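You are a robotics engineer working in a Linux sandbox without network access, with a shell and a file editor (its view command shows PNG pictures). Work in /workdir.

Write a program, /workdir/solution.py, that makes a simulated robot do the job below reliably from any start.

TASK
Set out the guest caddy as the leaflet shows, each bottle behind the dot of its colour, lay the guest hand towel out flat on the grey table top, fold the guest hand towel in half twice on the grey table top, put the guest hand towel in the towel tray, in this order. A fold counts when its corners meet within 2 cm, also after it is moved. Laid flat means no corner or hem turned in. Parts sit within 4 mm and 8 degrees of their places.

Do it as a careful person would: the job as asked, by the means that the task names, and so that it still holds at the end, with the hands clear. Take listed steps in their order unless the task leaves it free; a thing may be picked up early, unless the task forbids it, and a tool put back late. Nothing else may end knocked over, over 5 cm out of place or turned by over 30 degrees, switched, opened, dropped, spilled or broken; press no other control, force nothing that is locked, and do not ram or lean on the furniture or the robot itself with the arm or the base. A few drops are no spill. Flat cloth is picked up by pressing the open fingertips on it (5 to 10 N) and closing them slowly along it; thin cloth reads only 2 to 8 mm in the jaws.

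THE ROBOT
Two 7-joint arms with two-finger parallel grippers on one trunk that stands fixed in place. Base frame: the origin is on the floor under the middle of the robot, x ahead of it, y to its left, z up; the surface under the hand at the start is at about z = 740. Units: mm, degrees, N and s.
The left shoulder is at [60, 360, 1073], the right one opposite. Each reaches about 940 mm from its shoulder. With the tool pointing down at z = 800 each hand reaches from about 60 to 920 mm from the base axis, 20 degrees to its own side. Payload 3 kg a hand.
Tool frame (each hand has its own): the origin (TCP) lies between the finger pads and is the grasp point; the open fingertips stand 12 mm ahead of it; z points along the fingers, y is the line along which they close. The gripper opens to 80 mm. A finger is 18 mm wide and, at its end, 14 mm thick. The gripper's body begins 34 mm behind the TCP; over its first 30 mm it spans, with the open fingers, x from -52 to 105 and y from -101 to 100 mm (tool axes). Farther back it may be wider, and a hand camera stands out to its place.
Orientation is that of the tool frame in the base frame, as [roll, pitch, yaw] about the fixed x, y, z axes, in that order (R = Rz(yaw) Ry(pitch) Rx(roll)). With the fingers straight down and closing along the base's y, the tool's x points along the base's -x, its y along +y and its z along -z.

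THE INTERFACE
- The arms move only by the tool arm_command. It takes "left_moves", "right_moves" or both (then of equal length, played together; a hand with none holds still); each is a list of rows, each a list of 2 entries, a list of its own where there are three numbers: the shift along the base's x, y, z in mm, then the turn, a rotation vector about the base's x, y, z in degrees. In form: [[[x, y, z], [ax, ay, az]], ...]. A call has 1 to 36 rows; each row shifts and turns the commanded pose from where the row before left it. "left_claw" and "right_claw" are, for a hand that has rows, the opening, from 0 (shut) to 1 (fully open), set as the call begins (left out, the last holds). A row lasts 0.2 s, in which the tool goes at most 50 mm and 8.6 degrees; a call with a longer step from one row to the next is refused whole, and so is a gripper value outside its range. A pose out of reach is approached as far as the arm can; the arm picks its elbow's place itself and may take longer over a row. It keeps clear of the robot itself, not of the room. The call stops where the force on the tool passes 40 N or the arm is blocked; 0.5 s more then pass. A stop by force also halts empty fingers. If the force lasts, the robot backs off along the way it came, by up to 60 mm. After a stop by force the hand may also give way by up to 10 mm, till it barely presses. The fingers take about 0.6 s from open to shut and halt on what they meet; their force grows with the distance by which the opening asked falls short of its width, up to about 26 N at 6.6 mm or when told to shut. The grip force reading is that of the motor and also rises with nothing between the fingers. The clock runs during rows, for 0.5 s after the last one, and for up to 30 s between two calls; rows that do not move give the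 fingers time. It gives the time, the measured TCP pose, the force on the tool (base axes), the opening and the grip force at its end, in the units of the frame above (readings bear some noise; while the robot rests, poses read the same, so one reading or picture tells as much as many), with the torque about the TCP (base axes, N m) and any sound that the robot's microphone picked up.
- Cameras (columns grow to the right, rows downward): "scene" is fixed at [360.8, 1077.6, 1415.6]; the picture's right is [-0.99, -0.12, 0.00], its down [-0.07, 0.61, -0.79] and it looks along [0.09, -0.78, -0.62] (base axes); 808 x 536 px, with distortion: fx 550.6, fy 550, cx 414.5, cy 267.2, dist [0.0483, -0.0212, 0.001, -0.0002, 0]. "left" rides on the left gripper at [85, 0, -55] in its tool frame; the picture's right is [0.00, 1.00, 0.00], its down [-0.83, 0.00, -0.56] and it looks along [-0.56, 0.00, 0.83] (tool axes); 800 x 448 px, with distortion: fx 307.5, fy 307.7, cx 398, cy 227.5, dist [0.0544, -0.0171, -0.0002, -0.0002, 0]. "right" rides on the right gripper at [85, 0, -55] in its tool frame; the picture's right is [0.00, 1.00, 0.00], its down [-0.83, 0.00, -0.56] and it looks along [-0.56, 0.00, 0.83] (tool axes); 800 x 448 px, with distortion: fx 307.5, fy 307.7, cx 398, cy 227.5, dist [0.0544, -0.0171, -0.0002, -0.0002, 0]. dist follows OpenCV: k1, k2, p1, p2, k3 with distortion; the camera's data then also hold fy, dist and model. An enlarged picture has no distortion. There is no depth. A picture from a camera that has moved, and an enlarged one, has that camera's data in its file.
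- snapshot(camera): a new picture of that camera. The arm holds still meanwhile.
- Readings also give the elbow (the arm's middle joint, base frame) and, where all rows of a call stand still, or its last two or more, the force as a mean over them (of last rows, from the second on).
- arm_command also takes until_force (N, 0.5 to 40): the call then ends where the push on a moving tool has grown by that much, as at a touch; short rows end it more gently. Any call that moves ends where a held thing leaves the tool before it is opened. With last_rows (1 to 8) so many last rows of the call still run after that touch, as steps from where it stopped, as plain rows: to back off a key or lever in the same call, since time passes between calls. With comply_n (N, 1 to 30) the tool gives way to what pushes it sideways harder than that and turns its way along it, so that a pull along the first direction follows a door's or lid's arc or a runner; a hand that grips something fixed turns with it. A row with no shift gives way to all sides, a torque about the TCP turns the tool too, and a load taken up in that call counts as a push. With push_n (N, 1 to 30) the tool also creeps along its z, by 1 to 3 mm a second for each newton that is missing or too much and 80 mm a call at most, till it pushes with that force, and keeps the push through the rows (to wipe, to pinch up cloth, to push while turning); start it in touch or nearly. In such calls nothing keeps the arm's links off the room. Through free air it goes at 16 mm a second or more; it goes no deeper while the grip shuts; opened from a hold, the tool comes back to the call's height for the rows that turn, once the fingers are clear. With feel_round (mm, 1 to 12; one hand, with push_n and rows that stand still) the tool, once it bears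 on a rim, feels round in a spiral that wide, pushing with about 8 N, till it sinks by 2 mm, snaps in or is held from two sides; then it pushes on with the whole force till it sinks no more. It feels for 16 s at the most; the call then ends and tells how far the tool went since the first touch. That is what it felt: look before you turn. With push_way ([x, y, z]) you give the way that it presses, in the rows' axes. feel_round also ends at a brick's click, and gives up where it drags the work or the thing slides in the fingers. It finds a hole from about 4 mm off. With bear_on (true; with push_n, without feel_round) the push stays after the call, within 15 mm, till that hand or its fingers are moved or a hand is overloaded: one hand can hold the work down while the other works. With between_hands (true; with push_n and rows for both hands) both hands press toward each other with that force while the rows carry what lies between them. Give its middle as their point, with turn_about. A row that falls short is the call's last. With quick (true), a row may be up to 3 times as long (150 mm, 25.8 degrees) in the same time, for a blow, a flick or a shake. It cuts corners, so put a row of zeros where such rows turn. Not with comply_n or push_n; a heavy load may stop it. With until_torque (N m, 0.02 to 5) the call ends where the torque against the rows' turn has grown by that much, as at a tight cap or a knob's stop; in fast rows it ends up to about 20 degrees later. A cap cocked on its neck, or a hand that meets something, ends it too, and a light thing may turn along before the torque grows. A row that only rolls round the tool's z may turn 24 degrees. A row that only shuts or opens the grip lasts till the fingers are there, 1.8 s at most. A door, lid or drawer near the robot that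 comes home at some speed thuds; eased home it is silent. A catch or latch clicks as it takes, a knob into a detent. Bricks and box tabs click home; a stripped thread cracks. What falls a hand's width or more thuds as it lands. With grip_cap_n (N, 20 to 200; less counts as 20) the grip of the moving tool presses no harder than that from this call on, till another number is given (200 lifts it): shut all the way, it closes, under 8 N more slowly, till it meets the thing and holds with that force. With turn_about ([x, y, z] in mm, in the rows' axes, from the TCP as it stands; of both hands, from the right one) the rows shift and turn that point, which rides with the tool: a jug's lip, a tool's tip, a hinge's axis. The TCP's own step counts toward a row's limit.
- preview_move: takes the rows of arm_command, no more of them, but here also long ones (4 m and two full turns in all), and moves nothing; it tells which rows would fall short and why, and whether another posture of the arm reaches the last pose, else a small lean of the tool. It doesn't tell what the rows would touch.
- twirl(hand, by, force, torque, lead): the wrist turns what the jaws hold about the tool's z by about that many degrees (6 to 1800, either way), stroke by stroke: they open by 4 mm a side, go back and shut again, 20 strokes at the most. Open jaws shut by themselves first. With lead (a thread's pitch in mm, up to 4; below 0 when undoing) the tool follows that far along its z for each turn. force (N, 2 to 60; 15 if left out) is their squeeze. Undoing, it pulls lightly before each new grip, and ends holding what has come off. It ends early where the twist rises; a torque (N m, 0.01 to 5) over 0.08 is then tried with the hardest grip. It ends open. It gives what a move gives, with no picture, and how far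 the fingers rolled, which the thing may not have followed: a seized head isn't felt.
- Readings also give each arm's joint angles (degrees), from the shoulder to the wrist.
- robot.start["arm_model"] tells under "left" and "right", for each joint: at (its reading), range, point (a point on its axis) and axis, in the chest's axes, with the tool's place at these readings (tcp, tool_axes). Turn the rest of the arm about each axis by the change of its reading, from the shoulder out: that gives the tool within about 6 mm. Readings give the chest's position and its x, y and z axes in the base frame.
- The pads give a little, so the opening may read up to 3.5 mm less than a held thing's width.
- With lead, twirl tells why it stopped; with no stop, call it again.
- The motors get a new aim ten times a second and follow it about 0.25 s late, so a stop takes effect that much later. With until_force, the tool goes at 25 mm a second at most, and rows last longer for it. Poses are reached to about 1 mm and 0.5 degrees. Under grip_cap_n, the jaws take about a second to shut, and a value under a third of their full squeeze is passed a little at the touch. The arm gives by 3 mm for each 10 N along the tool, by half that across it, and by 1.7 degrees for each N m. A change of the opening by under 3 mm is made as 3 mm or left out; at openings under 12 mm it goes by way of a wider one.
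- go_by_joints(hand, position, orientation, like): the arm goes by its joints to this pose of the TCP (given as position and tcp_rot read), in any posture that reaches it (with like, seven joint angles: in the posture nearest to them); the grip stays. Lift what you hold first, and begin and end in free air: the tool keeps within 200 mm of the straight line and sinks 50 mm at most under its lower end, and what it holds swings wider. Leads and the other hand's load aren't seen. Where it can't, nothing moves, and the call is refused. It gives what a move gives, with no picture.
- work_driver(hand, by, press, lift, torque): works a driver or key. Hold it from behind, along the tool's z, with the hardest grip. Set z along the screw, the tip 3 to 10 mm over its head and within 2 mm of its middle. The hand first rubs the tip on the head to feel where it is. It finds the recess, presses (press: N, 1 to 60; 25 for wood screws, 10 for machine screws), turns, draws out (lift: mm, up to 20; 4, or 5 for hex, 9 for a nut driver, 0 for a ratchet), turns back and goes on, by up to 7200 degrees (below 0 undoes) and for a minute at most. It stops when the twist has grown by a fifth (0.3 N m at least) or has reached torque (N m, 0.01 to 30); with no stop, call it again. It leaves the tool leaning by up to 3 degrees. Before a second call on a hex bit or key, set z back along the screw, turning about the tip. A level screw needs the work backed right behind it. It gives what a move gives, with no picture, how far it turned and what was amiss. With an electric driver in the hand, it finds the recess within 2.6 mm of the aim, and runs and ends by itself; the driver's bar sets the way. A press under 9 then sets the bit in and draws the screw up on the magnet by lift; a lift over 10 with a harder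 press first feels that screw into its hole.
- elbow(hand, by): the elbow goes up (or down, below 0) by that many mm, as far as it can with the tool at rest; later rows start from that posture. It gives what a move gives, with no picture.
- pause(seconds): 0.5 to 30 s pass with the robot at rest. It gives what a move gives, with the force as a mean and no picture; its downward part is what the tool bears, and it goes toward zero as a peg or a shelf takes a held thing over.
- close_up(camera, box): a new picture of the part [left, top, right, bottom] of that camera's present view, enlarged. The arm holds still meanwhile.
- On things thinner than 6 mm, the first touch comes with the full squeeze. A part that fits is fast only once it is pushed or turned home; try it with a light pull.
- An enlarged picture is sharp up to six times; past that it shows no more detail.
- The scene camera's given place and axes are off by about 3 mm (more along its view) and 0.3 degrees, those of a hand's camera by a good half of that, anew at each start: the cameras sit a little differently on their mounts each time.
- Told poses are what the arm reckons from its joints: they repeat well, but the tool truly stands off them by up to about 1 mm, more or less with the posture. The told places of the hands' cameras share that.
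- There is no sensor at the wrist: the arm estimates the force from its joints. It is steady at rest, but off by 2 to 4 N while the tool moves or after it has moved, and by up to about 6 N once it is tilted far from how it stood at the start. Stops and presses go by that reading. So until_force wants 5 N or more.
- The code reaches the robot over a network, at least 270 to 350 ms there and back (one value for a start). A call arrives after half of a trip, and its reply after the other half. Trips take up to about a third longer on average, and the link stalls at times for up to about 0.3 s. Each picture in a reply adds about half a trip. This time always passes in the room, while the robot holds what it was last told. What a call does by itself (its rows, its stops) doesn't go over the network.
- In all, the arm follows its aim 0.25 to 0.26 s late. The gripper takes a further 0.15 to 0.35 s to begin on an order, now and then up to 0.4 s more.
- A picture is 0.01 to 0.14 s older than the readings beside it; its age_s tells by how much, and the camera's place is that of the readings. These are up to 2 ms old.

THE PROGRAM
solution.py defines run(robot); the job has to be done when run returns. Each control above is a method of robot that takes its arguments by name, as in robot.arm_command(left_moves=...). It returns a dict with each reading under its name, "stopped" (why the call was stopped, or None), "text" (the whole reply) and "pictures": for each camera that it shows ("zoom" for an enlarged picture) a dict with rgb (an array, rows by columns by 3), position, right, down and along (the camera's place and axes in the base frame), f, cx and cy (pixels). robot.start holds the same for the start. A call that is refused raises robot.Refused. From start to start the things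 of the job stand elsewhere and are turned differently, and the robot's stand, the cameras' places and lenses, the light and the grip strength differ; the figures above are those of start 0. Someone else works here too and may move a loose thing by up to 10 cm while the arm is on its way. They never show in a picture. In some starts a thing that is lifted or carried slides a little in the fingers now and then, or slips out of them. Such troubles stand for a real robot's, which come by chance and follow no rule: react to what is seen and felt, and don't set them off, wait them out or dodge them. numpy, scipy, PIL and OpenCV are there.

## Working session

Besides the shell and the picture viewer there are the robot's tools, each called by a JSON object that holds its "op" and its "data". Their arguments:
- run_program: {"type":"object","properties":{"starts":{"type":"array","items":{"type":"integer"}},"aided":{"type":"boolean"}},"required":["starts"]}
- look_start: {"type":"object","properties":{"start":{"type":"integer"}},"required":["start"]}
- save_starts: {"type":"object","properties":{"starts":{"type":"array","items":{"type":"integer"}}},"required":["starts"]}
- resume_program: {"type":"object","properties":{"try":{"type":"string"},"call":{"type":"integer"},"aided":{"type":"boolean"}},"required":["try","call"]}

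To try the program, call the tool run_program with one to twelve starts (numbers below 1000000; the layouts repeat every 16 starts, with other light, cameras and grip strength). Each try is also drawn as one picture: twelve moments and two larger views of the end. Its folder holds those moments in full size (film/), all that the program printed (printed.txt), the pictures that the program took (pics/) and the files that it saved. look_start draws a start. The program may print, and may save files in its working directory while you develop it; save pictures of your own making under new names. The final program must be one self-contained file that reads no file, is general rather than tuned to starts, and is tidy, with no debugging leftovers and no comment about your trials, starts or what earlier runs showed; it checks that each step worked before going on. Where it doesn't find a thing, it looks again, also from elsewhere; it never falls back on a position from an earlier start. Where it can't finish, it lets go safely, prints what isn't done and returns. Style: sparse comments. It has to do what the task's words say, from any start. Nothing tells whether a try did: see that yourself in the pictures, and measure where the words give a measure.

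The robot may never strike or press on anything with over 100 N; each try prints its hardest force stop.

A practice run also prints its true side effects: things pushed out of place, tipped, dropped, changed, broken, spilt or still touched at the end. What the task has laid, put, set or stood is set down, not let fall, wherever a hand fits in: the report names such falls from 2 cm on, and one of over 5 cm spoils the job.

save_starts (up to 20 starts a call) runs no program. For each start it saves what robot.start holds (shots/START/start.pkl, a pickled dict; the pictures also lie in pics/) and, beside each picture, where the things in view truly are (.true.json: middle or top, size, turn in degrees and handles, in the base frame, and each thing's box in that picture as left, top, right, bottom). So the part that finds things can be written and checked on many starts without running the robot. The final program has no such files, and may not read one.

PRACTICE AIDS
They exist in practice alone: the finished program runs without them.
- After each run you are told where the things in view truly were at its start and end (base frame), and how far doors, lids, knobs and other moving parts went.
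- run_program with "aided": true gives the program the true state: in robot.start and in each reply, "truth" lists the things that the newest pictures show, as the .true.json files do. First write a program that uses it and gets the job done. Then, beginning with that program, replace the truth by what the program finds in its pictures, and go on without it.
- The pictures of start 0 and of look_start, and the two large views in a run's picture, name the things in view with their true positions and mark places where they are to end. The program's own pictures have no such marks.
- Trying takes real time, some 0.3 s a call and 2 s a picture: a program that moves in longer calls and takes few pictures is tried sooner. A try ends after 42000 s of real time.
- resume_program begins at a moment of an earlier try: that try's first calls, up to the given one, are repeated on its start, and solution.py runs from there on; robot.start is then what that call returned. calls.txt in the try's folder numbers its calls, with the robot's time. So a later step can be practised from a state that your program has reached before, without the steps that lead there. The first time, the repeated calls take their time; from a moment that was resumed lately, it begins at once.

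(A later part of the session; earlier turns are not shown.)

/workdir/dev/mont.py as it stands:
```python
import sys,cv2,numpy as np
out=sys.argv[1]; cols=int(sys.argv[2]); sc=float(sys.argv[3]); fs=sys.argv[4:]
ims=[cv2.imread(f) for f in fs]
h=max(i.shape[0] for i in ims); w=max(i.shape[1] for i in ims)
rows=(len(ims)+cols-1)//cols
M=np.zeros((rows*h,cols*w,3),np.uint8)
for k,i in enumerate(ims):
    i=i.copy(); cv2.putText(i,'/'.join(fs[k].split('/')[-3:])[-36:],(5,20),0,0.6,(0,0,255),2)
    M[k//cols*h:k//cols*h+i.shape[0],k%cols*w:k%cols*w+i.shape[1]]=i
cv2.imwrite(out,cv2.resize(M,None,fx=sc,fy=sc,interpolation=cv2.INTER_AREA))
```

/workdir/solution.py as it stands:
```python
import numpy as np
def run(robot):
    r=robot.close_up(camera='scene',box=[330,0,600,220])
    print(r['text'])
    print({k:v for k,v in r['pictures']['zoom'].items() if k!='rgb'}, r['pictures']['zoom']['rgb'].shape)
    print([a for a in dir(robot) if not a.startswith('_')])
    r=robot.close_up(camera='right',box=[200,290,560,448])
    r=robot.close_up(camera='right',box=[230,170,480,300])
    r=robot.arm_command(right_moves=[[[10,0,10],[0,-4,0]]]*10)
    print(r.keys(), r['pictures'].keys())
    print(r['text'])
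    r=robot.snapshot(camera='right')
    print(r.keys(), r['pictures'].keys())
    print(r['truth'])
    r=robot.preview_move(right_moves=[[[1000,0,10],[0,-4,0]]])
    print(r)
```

View /workdir/runs/002_start7/pics/001_zoom.png

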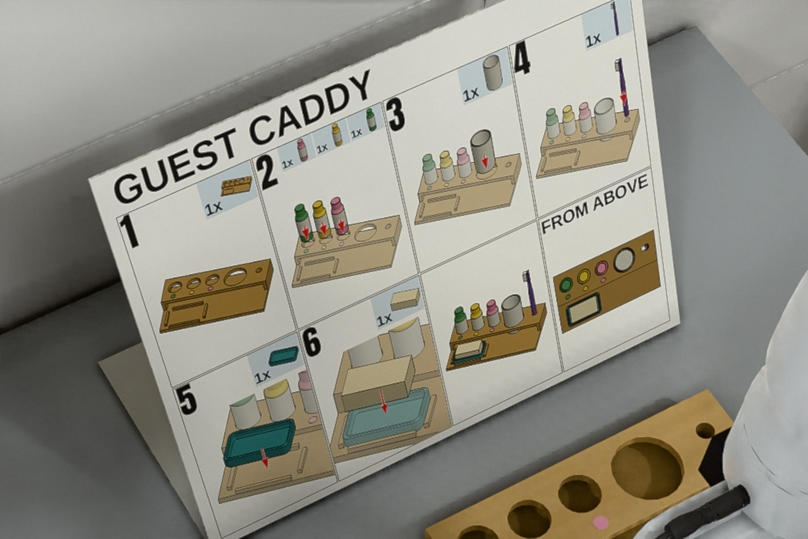

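View /workdir/runs/002_start7/pics/003_zoom.png

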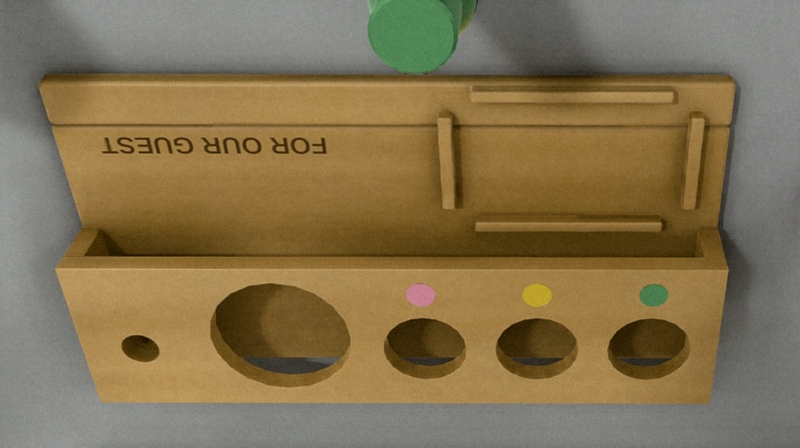

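View /workdir/runs/002_start7/film.png

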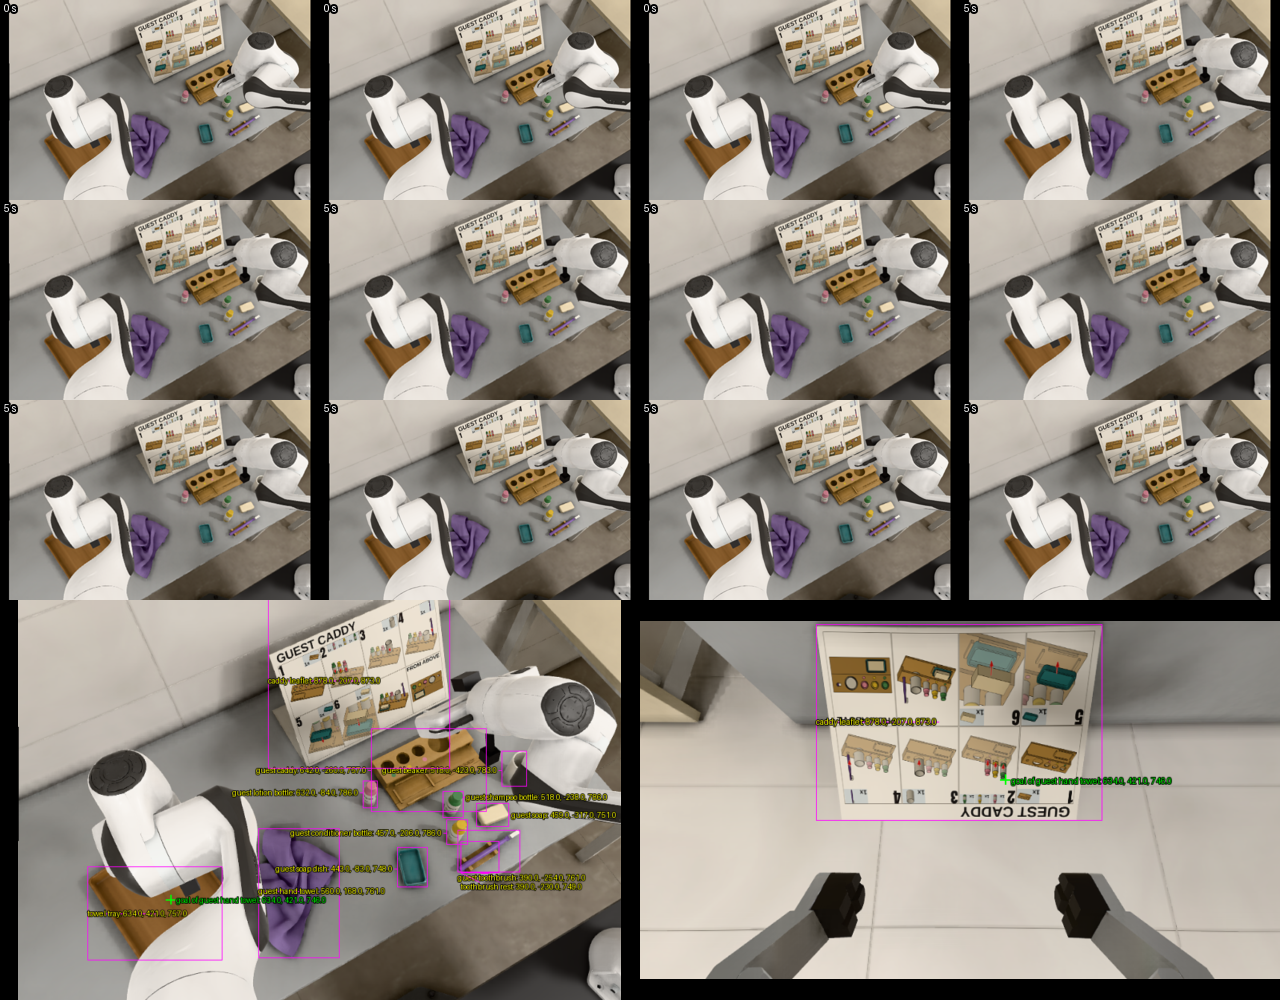

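```bash
cd /workdir; cat > dev/lib0.py <<'E'
import math, time, pickle
import numpy as np
import cv2
from scipy.spatial.transform import Rotation as Rot
A=np.array
CAMP=A([85.,0,-55])
def down(yaw=0,pitch=0,roll=0):
    # pitch>0: fingers swing toward the camera side (camera looks more steeply down)
    return Rot.from_euler('z',yaw,degrees=True).as_matrix()@Rot.from_euler('y',pitch,degrees=True).as_matrix()@Rot.from_euler('x',roll,degrees=True).as_matrix()@np.diag([-1.,1,-1])
class Bot:
    def __init__(s,robot):
        s.r=robot; s.last=robot.start; s.n=0
    def pose(s,h):
        return A(s.last[h+'_position'],float),Rot.from_euler('xyz',s.last[h+'_tcp_rot'],degrees=True).as_matrix()
    def cmd(s,**k):
        s.last=s.r.arm_command(**k)
        if s.last['stopped']: print('STOP',s.last['stopped'])
        return s.last
    def go(s,goals,step=40,turn=8,claw=None,n=1,**k):
        d={}
        for h,(p,R) in goals.items():
            p0,R0=s.pose(h)
            if R is None: R=R0
            d[h]=(A(p,float)-p0,Rot.from_matrix(R@R0.T).as_rotvec(degrees=True))
            n=max(n,math.ceil(np.linalg.norm(d[h][0])/step),math.ceil(np.linalg.norm(d[h][1])/turn))
        left=n
        while left:
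            m=min(36,left); left-=m
            a={h+'_moves':[[list(map(float,v[0]/n)),list(map(float,v[1]/n))]]*m for h,v in d.items()}
            if claw is not None: a.update({h+'_claw':claw/80 for h in d})
            if s.cmd(**a,**k)['stopped']: break
        return s.last
    def move(s,h,p,R=None,**k): return s.go({h:(p,R)},**k)
    def by(s,h,d,**k): return s.go({h:(s.pose(h)[0]+d,None)},**k)
    def grip(s,hs,gap,n=1,**k):
        if isinstance(hs,str): hs=[hs]
        a={}
        for h in hs: a[h+'_moves']=[[[0,0,0],[0,0,0]]]*n; a[h+'_claw']=gap/80
        return s.cmd(**a,**k)
    def snap(s,c):
        r=s.r.snapshot(camera=c); s.truth=r.get('truth'); return r['pictures'][c]
    def zoom(s,c,box):
        r=s.r.close_up(camera=c,box=[int(v) for v in box]); s.truth=r.get('truth'); return r['pictures']['zoom']
    def cam(s,h,p,R,**k):
        return s.move(h,A(p,float)-R@CAMP,R,**k)
    def thing(s,name,src=None):
        for t in (src or s.truth or []):
            if t['name']==name and 'centre' in t: return t
    def show(s,h,tag=''):
        l=s.last; print(tag,h,l['t'],l[h+'_position'],l[h+'_tcp_rot'],'F',l[h+'_contact_force'],'gap',l[h+'_finger_gap'],l[h+'_grip_force'])
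E
cat > dev/e1.py <<'E'
def run(robot):
    t0=time.time()
    b=Bot(robot)
    b.move('left',[450,400,1100],down())
    b.move('right',[594,-206,1109],down(0,-40))
    b.zoom('right',[540-330,100,540-200,200])
    b.zoom('right',[210,20,410,130])
    b.zoom('right',[380,10,580,130])
    b.zoom('right',[380,110,580,230])
    # camera straight down over the caddy
    b.cam('right',[642,-260,1040],down(0,34)); b.show('right')
    b.snap('right'); b.zoom('right',[240,130,560,320])
    b.cam('right',[500,-260,1040],down(0,34)); b.show('right')
    b.snap('right')
    b.cam('right',[390,-254,1000],down(0,34)); b.show('right')
    b.zoom('right',[270,150,530,300])
    b.cam('right',[250,-254,900],down(0,-10)); b.show('right')
    b.snap('right');b.zoom('right',[200,100,600,324])
    b.move('right',[450,-100,950],down()); 
    b.move('left',[450,250,1000],down(-90,-45)); b.show('left')
    b.snap('left')
    print(time.time()-t0)
E
cat dev/lib0.py dev/e1.py > solution.py
```

```text
(no output)
```

{"op": "run_program", "data": {"starts": [7], "aided": true}}

```text
start 7: the program ran to its end; ended at 27 s after 19 calls; force stops 0; side effects: none; picture: runs/003_start7/film.png
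truly, at the start (base frame, mm): guest shampoo bottle middle [518.0, -238.0, 786.0], turned -74.0 degrees; guest conditioner bottle middle [457.0, -206.0, 786.0], turned -107.0 degrees; guest lotion bottle middle [632.0, -84.0, 786.0], turned -81.0 degrees; guest beaker middle [518.0, -423.0, 783.0], turned -135.0 degrees; guest soap dish middle [443.0, -83.0, 748.0], turned -19.0 degrees; guest soap middle [459.0, -317.0, 751.0], turned -97.0 degrees; guest toothbrush middle [390.0, -254.0, 761.0], turned 3.0 degrees; guest hand towel middle [560.0, 168.0, 761.0], its own corners [[583.0, 101.0, 743.0], [658.0, 166.0, 743.0], [643.0, 267.0, 743.0], [399.0, 240.0, 750.0]], 31% lying open; grey table top top [688.0, 100.0, 740.0], turned -90.0 degrees; towel tray top [634.0, 421.0, 746.0], turned -79.0 degrees; toothbrush rest middle [390.0, -230.0, 749.0], turned -87.0 degrees; guest caddy middle [642.0, -260.0, 757.0], turned -90.0 degrees; towel tray middle [634.0, 421.0, 757.0], turned -79.0 degrees; caddy leaflet middle [878.0, -207.0, 873.0], turned -90.0 degrees
truly, at the end (base frame, mm): guest shampoo bottle middle [518.0, -238.0, 786.0], turned -74.0 degrees; guest conditioner bottle middle [457.0, -206.0, 786.0], turned -107.0 degrees; guest lotion bottle middle [632.0, -84.0, 786.0], turned -81.0 degrees; guest beaker middle [518.0, -423.0, 783.0], turned -135.0 degrees; guest soap dish middle [443.0, -83.0, 748.0], turned -19.0 degrees; guest soap middle [459.0, -317.0, 751.0], turned -97.0 degrees; guest toothbrush middle [390.0, -254.0, 761.0], turned 3.0 degrees; guest hand towel middle [560.0, 168.0, 761.0], its own corners [[583.0, 101.0, 743.0], [658.0, 166.0, 743.0], [643.0, 267.0, 743.0], [399.0, 240.0, 750.0]], 31% lying open; grey table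 top top [688.0, 100.0, 740.0], turned -90.0 degrees; towel tray top [634.0, 421.0, 746.0], turned -79.0 degrees; toothbrush rest middle [390.0, -230.0, 749.0], turned -87.0 degrees; guest caddy middle [642.0, -260.0, 757.0], turned -90.0 degrees; towel tray middle [634.0, 421.0, 757.0], turned -79.0 degrees
 right 9.3 [681.9, -260.7, 946.2] [179.9, -34.2, 180.0] F [-1.6, -1.1, -0.8] gap 79.9 0.1
 right 12.8 [540.7, -260.0, 946.8] [180.0, -34.0, 179.9] F [-2.7, -1.8, -1.8] gap 79.9 0.1
 right 14.7 [429.2, -253.7, 906.9] [180.0, -33.9, 179.9] F [-2.2, -0.8, -2.3] gap 79.9 0.0
 right 18.2 [343.5, -254.9, 861.0] [-180.0, 10.3, -180.0] F [0.4, 0.1, 0.0] gap 79.9 0.1
 left 26.2 [448.4, 250.4, 1000.1] [179.8, 45.1, 89.8] F [0.4, 0.4, -1.7] gap 79.9 0.0
77.38976407051086
```

```bash
cd /workdir; d=$(ls -d runs/* | tail -1); cat $d/printed.txt; python3 dev/mont.py dev/a.png 2 1 $(ls $d/pics/*.png | tail -n +4 | head -4); python3 dev/mont.py dev/b.png 2 1 $(ls $d/pics/*.png | tail -n +8)
```

```text
 right 9.3 [681.9, -260.7, 946.2] [179.9, -34.2, 180.0] F [-1.6, -1.1, -0.8] gap 79.9 0.1
 right 12.8 [540.7, -260.0, 946.8] [180.0, -34.0, 179.9] F [-2.7, -1.8, -1.8] gap 79.9 0.1
 right 14.7 [429.2, -253.7, 906.9] [180.0, -33.9, 179.9] F [-2.2, -0.8, -2.3] gap 79.9 0.0
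 right 18.2 [343.5, -254.9, 861.0] [-180.0, 10.3, -180.0] F [0.4, 0.1, 0.0] gap 79.9 0.1
 left 26.2 [448.4, 250.4, 1000.1] [179.8, 45.1, 89.8] F [0.4, 0.4, -1.7] gap 79.9 0.0
77.38976407051086
```

View /workdir/dev/a.png

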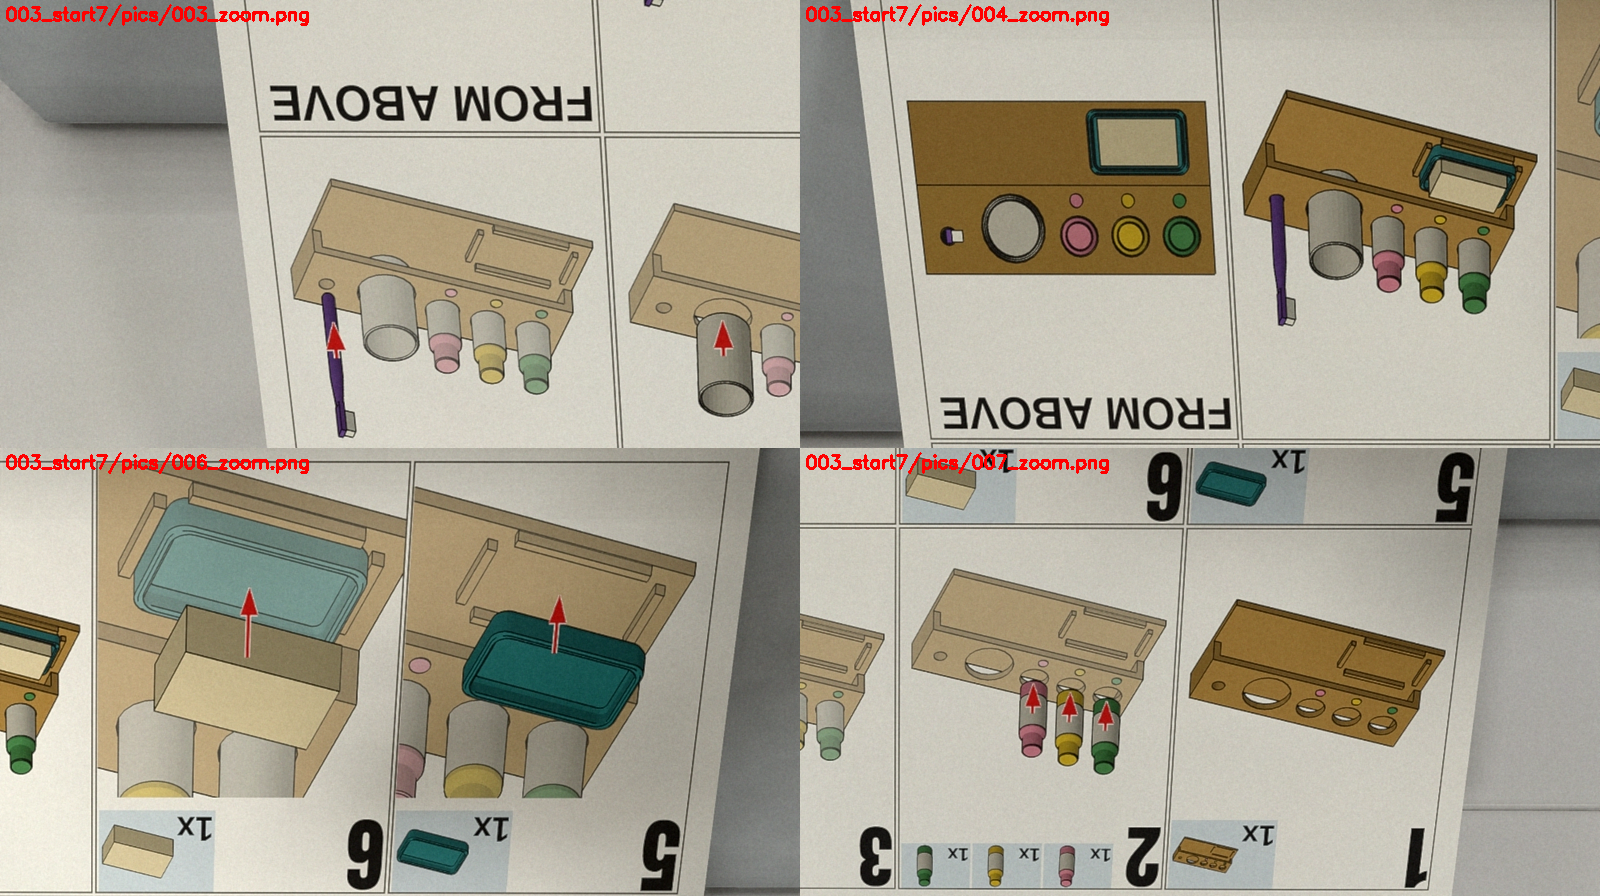

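View /workdir/dev/b.png

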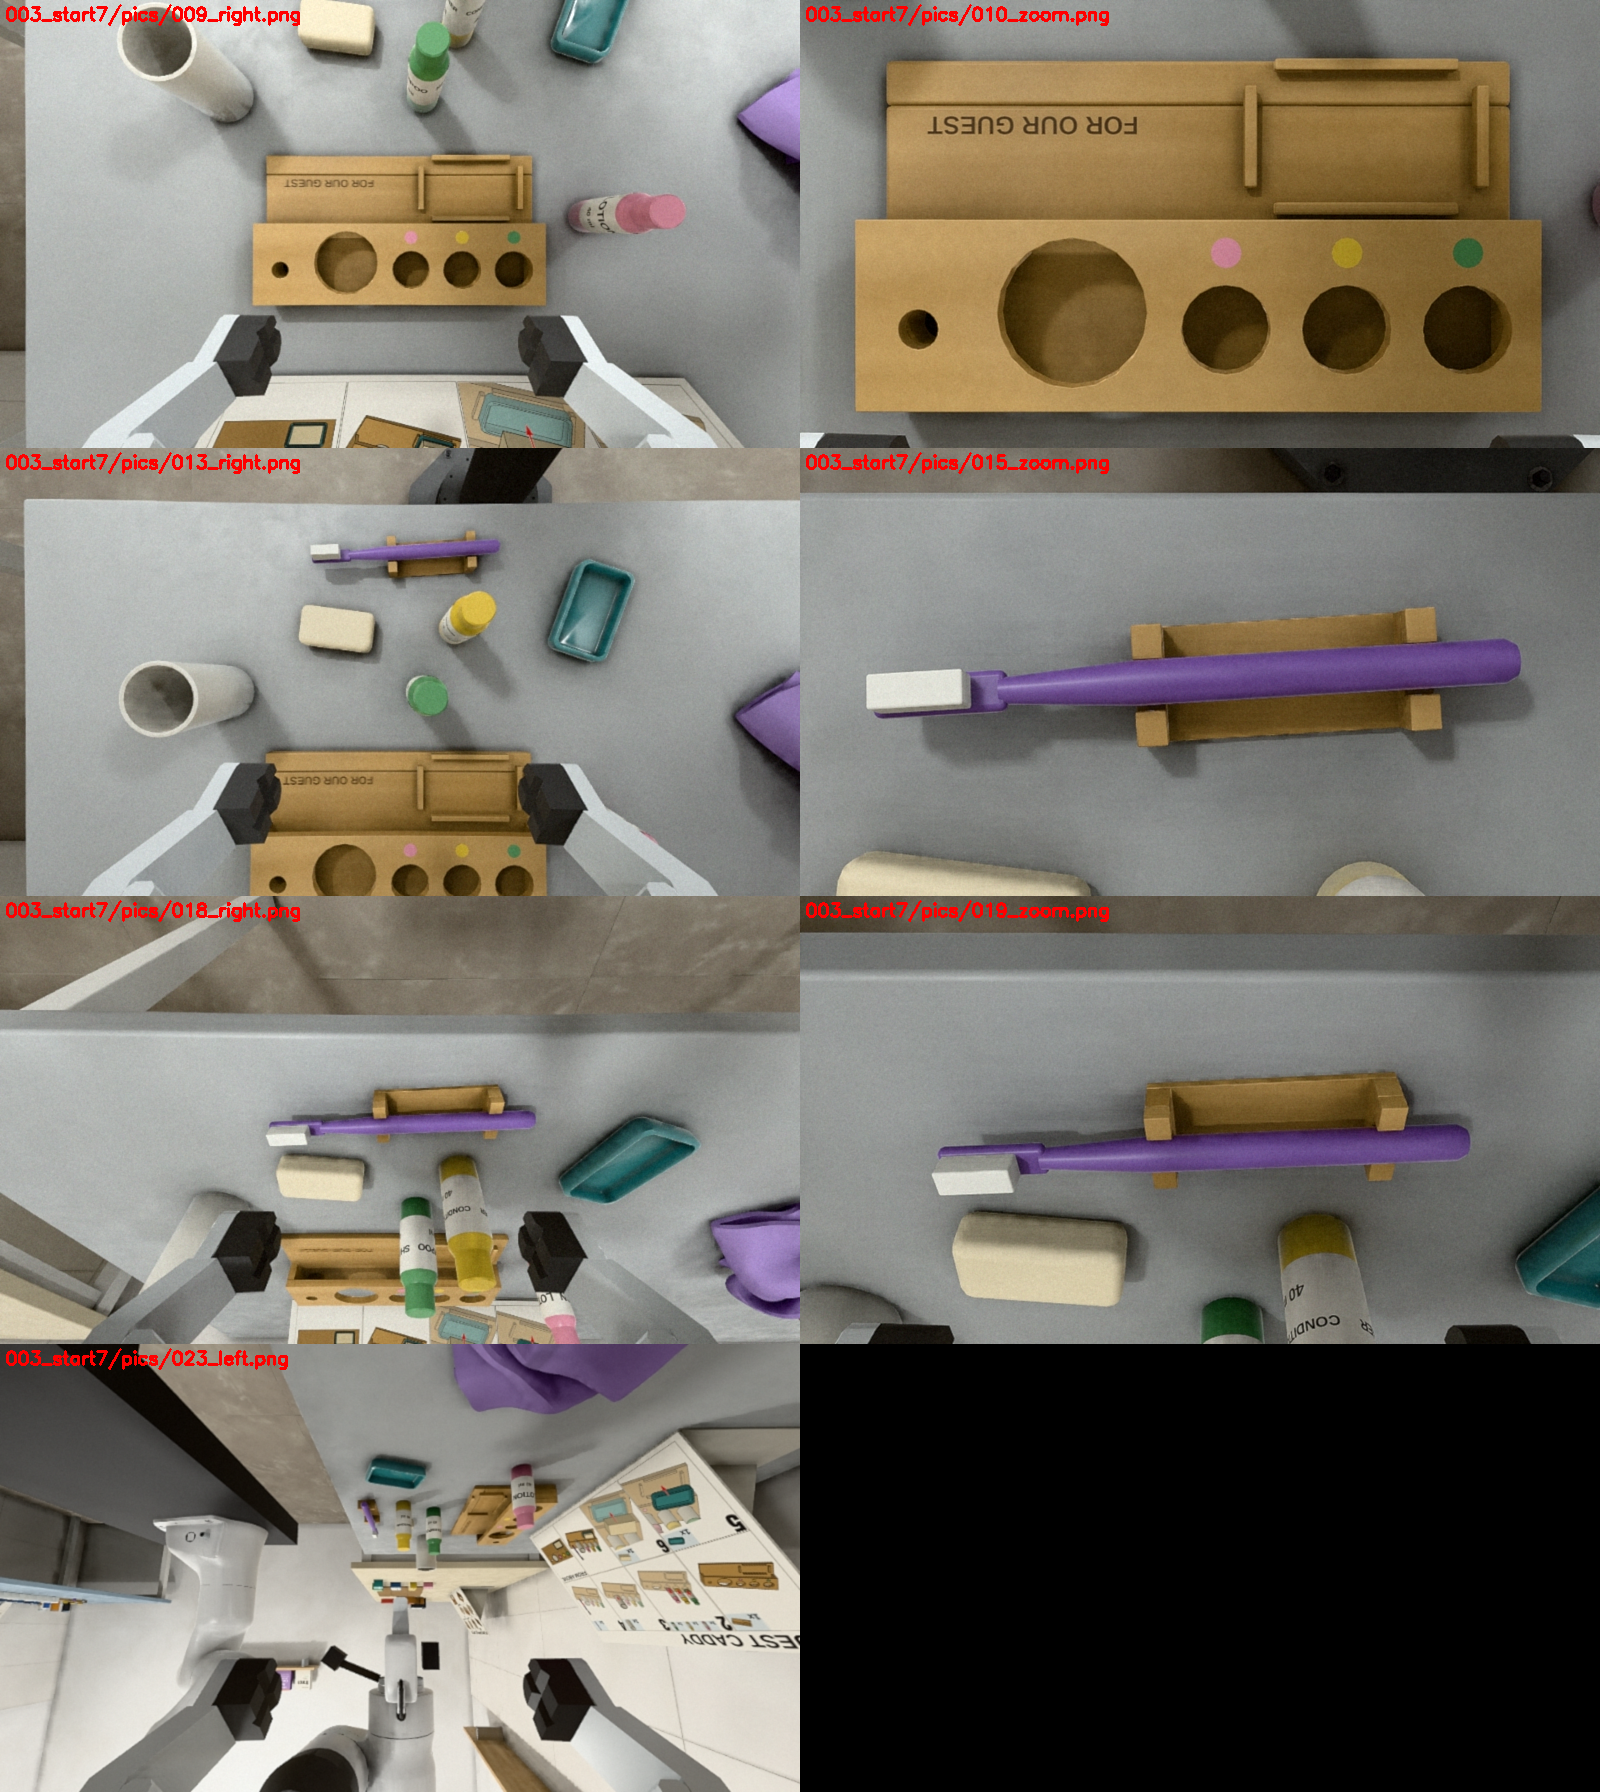

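```bash
cd /workdir; cat > dev/cam.py <<'E'
import json,cv2,numpy as np
A=np.array
def load(f):
    p=json.load(open(f[:-4]+'.json')); p={k:(A(v) if isinstance(v,list) else v) for k,v in p.items()}
    p['rgb']=cv2.imread(f)[:,:,::-1].copy(); return p
def K(p): return A([[p['f'],0,p['cx']],[0,p.get('fy',p['f']),p['cy']],[0,0,1]]),p.get('dist',np.zeros(5))
def ray(p,uv):
    k,d=K(p); n=cv2.undistortPoints(A(uv,float).reshape(-1,1,2),k,d).reshape(-1,2)
    return n[:,:1]*p['right']+n[:,1:]*p['down']+p['along']
def onz(p,uv,z):
    r=ray(p,uv); return p['position']+r*((z-p['position'][2])/r[:,2:])
def tri(ps,uvs):
    M=np.zeros((3,3));b=np.zeros(3)
    for p,uv in zip(ps,uvs):
        r=ray(p,uv)[0]; r/=np.linalg.norm(r); Q=np.eye(3)-np.outer(r,r); M+=Q; b+=Q@p['position']
    return np.linalg.solve(M,b)
E
python3 - <<'E'
import sys; sys.path.insert(0,'dev')
from cam import *
np.set_printoptions(precision=1,suppress=True)
p=load('runs/003_start7/pics/010_zoom.png'); q=load('runs/002_start7/pics/003_zoom.png')
print({k:v for k,v in p.items() if k!='rgb'})
c=A([642,-260,740])
for n,a,b in [('pink',(426,252.5),(420.5,294.5)),('yel',(547,253),(537,295)),('grn',(668,253),(653.5,295)),('fl',(56,220),(56,268)),('fr',(741,220),(728,269)),('bl',(56,411),(101,402)),('br',(741,412),(710,403)),
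 ('ribL',(451,86),(445,113)),('ribL2',(451,186),(448,208)),('ribR',(683,86),(697,113)),('ribF',(476,64),(471,96)),('ribF2',(657,64),(674,97)),('ribB',(475,208),(476,227)),('base',(87,62),(41,80)),('base2',(709,62),(738,82))]:
    print(n,tri([p,q],[a,b])-c)
for n,uv in [('h1',[(98,329),(138,329),(118,309),(118,349)]),('h2',[(198,312),(346,312),(272,238),(272,386)]),('h3',[(382,329),(470,329),(426,285),(426,373)]),('h4',[(503,329),(591,329)]),('h5',[(624,329),(712,329)])]:
    print(n,onz(p,uv,774)-c)
p=load('runs/003_start7/pics/015_zoom.png'); q=load('runs/003_start7/pics/019_zoom.png')
for n,a,b in [('bristle',(67,226),(133,276)),('bristle2',(163,222),(213,272)),('post',(332,179),(345,220)),('post',(635,160),(607,209))]:
    print(n,tri([p,q],[a,b]))
print(onz(p,[(720,211),(690,192),(690,234),(400,208),(400,252),(330,212),(330,255),(260,222),(260,254),(205,231),(205,252),(75,250)],757))
E
python3 -c "
import cv2
i=cv2.imread('/workdir/runs/003_start7/pics/023_left.png')[230:448,280:500]
cv2.imwrite('/workdir/dev/a.png',cv2.resize(i,None,fx=4,fy=4,interpolation=cv2.INTER_CUBIC))"
```

```text
{'position': array([ 641.9, -261.4, 1040.3]), 'right': array([0., 1., 0.]), 'down': array([ 1., -0.,  0.]), 'along': array([ 0.,  0., -1.]), 'f': 729.0, 'cx': 395.3, 'cy': 229.7, 'age_s': 0.137}
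pink [ 8.4  9.9 33.8]
yel [ 8.7 54.  33.9]
grn [ 8.7 98.2 33.9]
fl [  -3.6 -125.5   32.9]
fr [ -3.3 125.2  33.3]
bl [  66.4 -125.9   32.8]
br [ 67.2 125.4  32.9]
ribL [-57.   20.8  10.6]
ribL2 [-17.1  20.3  13.3]
ribR [-56.9 112.3  11. ]
ribF [-65.2  30.6  12.9]
ribF2 [-64.9 102.2  13.1]
ribB [-8.3 30.2 13.3]
base [ -67.7 -125.1    5.4]
base2 [-67.3 125.8   6.1]
h1 [[  36.2 -109.8   34. ]
 [  36.2  -95.2   34. ]
 [  28.9 -102.5   34. ]
 [  43.5 -102.5   34. ]]
h2 [[ 30.1 -73.2  34. ]
 [ 30.2 -19.2  34. ]
 [  3.1 -46.2  34. ]
 [ 57.2 -46.3  34. ]]
h3 [[36.4 -6.1 34. ]
 [36.5 26.1 34. ]
 [20.4 10.  34. ]
 [52.5 10.  34. ]]
h4 [[36.5 38.2 34. ]
 [36.6 70.3 34. ]]
h5 [[ 36.6  82.4  34. ]
 [ 36.6 114.6  34. ]]
bristle [ 388.8 -336.8  768.6]
bristle2 [ 387.9 -312.5  767.8]
post [ 376.4 -271.1  756.4]
post [ 371.7 -191.2  756.8]
[[ 385.1 -168.6  757. ]
 [ 380.1 -176.5  757. ]
 [ 391.2 -176.6  757. ]
 [ 384.2 -253.2  757. ]
 [ 395.8 -253.2  757. ]
 [ 385.2 -271.6  757. ]
 [ 396.5 -271.7  757. ]
 [ 387.8 -290.1  757. ]
 [ 396.2 -290.2  757. ]
 [ 390.1 -304.7  757. ]
 [ 395.7 -304.7  757. ]
 [ 395.1 -339.   757. ]]
```

View /workdir/dev/a.png

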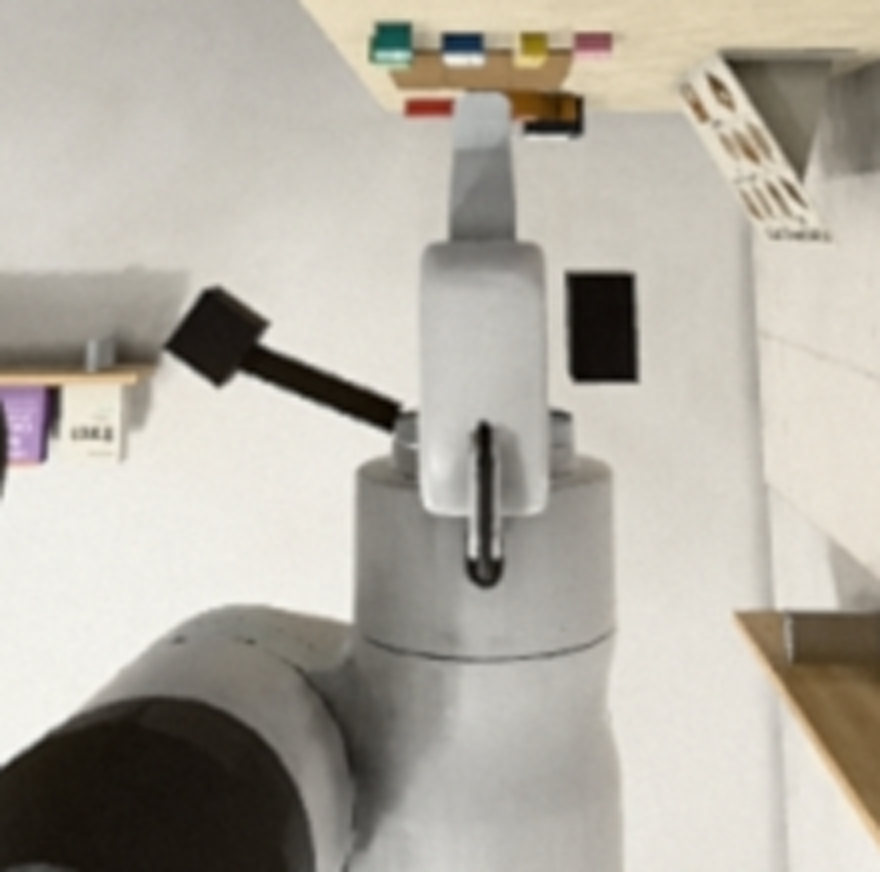

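```bash
cd /workdir; cat > dev/e2.py <<'E'
def run(robot):
    t0=time.time()
    b=Bot(robot)
    def tw(tag):
        t=b.thing('guest hand towel'); print(tag,round(time.time()-t0),b.last['t'],t and {k:t[k] for k in('own_corners','lies_open','top_z')}); return t
    b.move('right',[400,-350,1100],down())
    b.cam('left',[530,168,1150],down(0,25)); b.snap('left'); t=tw('look')
    c=A(t['own_corners'][3]); m=A(t['centre'])
    d=(m-c)[:2]; d/=np.linalg.norm(d); yaw=math.degrees(math.atan2(d[1],d[0]))
    p=A([*(c[:2]+d*22),790])
    b.move('left',p,down(yaw),claw=50); b.snap('left'); tw('over')
    b.move('left',[p[0],p[1],762],None)
    b.by('left',[0,0,-16],step=3,until_force=6); b.show('left','touch'); tw('')
    b.cmd(left_moves=[[[0,0,0],[0,0,0]]]*6,left_claw=0,push_n=6); b.show('left','shut'); tw('')
    b.snap('left')
    b.move('left',[p[0]+60,p[1]-20,950],None); b.show('left','lift'); b.snap('left'); tw('')
    b.move('left',[520,200,1200],down(0)); b.show('left','lift'); b.snap('scene'); tw('')
    b.cam('right',[480,-230,1050],down(90,-50)); b.show('right'); b.snap('right'); tw('')
    b.move('left',[520,200,1200],down(90)); b.snap('right'); tw('')
E
cat dev/lib0.py dev/e2.py > solution.py
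```

```text
(no output)
```

{"op": "run_program", "data": {"starts": [7], "aided": true}}

```text
start 7: the program ran to its end; ended at 27 s after 17 calls; force stops 0; side effects: wj towel is still touched; picture: runs/004_start7/film.png
truly, at the start (base frame, mm): guest shampoo bottle middle [518.0, -238.0, 786.0], turned -74.0 degrees; guest conditioner bottle middle [457.0, -206.0, 786.0], turned -107.0 degrees; guest lotion bottle middle [632.0, -84.0, 786.0], turned -81.0 degrees; guest beaker middle [518.0, -423.0, 783.0], turned -135.0 degrees; guest soap dish middle [443.0, -83.0, 748.0], turned -19.0 degrees; guest soap middle [459.0, -317.0, 751.0], turned -97.0 degrees; guest toothbrush middle [390.0, -254.0, 761.0], turned 3.0 degrees; guest hand towel middle [560.0, 168.0, 761.0], its own corners [[583.0, 101.0, 743.0], [658.0, 166.0, 743.0], [643.0, 267.0, 743.0], [399.0, 240.0, 750.0]], 31% lying open; grey table top top [688.0, 100.0, 740.0], turned -90.0 degrees; towel tray top [634.0, 421.0, 746.0], turned -79.0 degrees; toothbrush rest middle [390.0, -230.0, 749.0], turned -87.0 degrees; guest caddy middle [642.0, -260.0, 757.0], turned -90.0 degrees; towel tray middle [634.0, 421.0, 757.0], turned -79.0 degrees; caddy leaflet middle [878.0, -207.0, 873.0], turned -90.0 degrees
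truly, at the end (base frame, mm): guest shampoo bottle middle [518.0, -238.0, 786.0], turned -74.0 degrees; guest conditioner bottle middle [457.0, -206.0, 786.0], turned -107.0 degrees; guest lotion bottle middle [632.0, -84.0, 786.0], turned -81.0 degrees; guest beaker middle [518.0, -423.0, 783.0], turned -135.0 degrees; guest soap dish middle [443.0, -83.0, 748.0], turned -19.0 degrees; guest soap middle [459.0, -317.0, 751.0], turned -97.0 degrees; guest toothbrush middle [390.0, -254.0, 761.0], turned 3.0 degrees; guest hand towel middle [526.0, 210.0, 948.0], its own corners [[451.0, 220.0, 838.0], [623.0, 233.0, 743.0], [525.0, 152.0, 911.0], [520.0, 178.0, 1202.0]], 16% lying open; towel tray top [634.0, 421.0, 746.0], turned -79.0 degrees; toothbrush rest middle [390.0, -230.0, 749.0], turned -87.0 degrees; guest caddy middle [642.0, -260.0, 757.0], turned -90.0 degrees
look 11 3.6 {'own_corners': [[583.0, 101.0, 743.0], [658.0, 166.0, 743.0], [643.0, 267.0, 743.0], [399.0, 240.0, 750.0]], 'lies_open': 0.31, 'top_z': 807.0}
over 19 6.7 {'own_corners': [[583.0, 101.0, 743.0], [658.0, 166.0, 743.0], [643.0, 267.0, 743.0], [399.0, 240.0, 750.0]], 'lies_open': 0.31, 'top_z': 807.0}
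STOP stopped in row 4 (left hand): the force on the tool changed by as much as was asked; the commanded pose now lies on the row's line, as far along as the tool got
touch left 10.0 [419.6, 231.0, 756.6] [180.0, 0.0, 155.9] F [0.5, -0.3, 1.4] gap 50.0 0.1
 36 10.0 {'own_corners': [[583.0, 101.0, 743.0], [658.0, 166.0, 743.0], [643.0, 267.0, 743.0], [399.0, 240.0, 750.0]], 'lies_open': 0.31, 'top_z': 807.0}
shut left 13.0 [419.8, 231.4, 755.9] [-179.9, 0.2, 155.9] F [0.0, -0.4, 6.3] gap 2.7 41.1
 59 13.0 {'own_corners': [[583.0, 101.0, 743.0], [658.0, 166.0, 743.0], [643.0, 267.0, 743.0], [399.0, 240.0, 750.0]], 'lies_open': 0.31, 'top_z': 807.0}
lift left 15.6 [478.7, 210.4, 948.7] [-179.9, -0.1, 155.9] F [-0.3, 0.1, -1.3] gap 2.7 41.0
 85 15.6 {'own_corners': [[583.0, 101.0, 743.0], [658.0, 166.0, 743.0], [614.0, 291.0, 743.0], [460.0, 219.0, 951.0]], 'lies_open': 0.24, 'top_z': 952.0}
lift left 18.3 [519.8, 200.5, 1198.7] [179.8, 0.2, 180.0] F [0.2, 0.7, -1.5] gap 2.7 41.1
 107 18.3 {'own_corners': [[479.0, 238.0, 836.0], [627.0, 198.0, 743.0], [489.0, 142.0, 916.0], [499.0, 200.0, 1203.0]], 'lies_open': 0.16, 'top_z': 1203.0}
 right 22.4 [481.1, -132.7, 1078.8] [179.9, 50.0, -90.0] F [-2.3, 0.6, -0.2] gap 79.9 0.0
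 142 22.4 {'own_corners': [[471.0, 244.0, 838.0], [627.0, 188.0, 743.0], [487.0, 144.0, 915.0], [499.0, 200.0, 1202.0]], 'lies_open': 0.16, 'top_z': 1203.0}
 173 26.1 {'own_corners': [[447.0, 219.0, 838.0], [623.0, 229.0, 743.0], [521.0, 152.0, 911.0], [520.0, 179.0, 1202.0]], 'lies_open': 0.16, 'top_z': 1203.0}
```

```bash
cd /workdir; d=$(ls -d runs/* | tail -1); python3 dev/mont.py dev/a.png 2 1 $(ls $d/pics/*.png | tail -n +4 )
```

```text
(no output)
```

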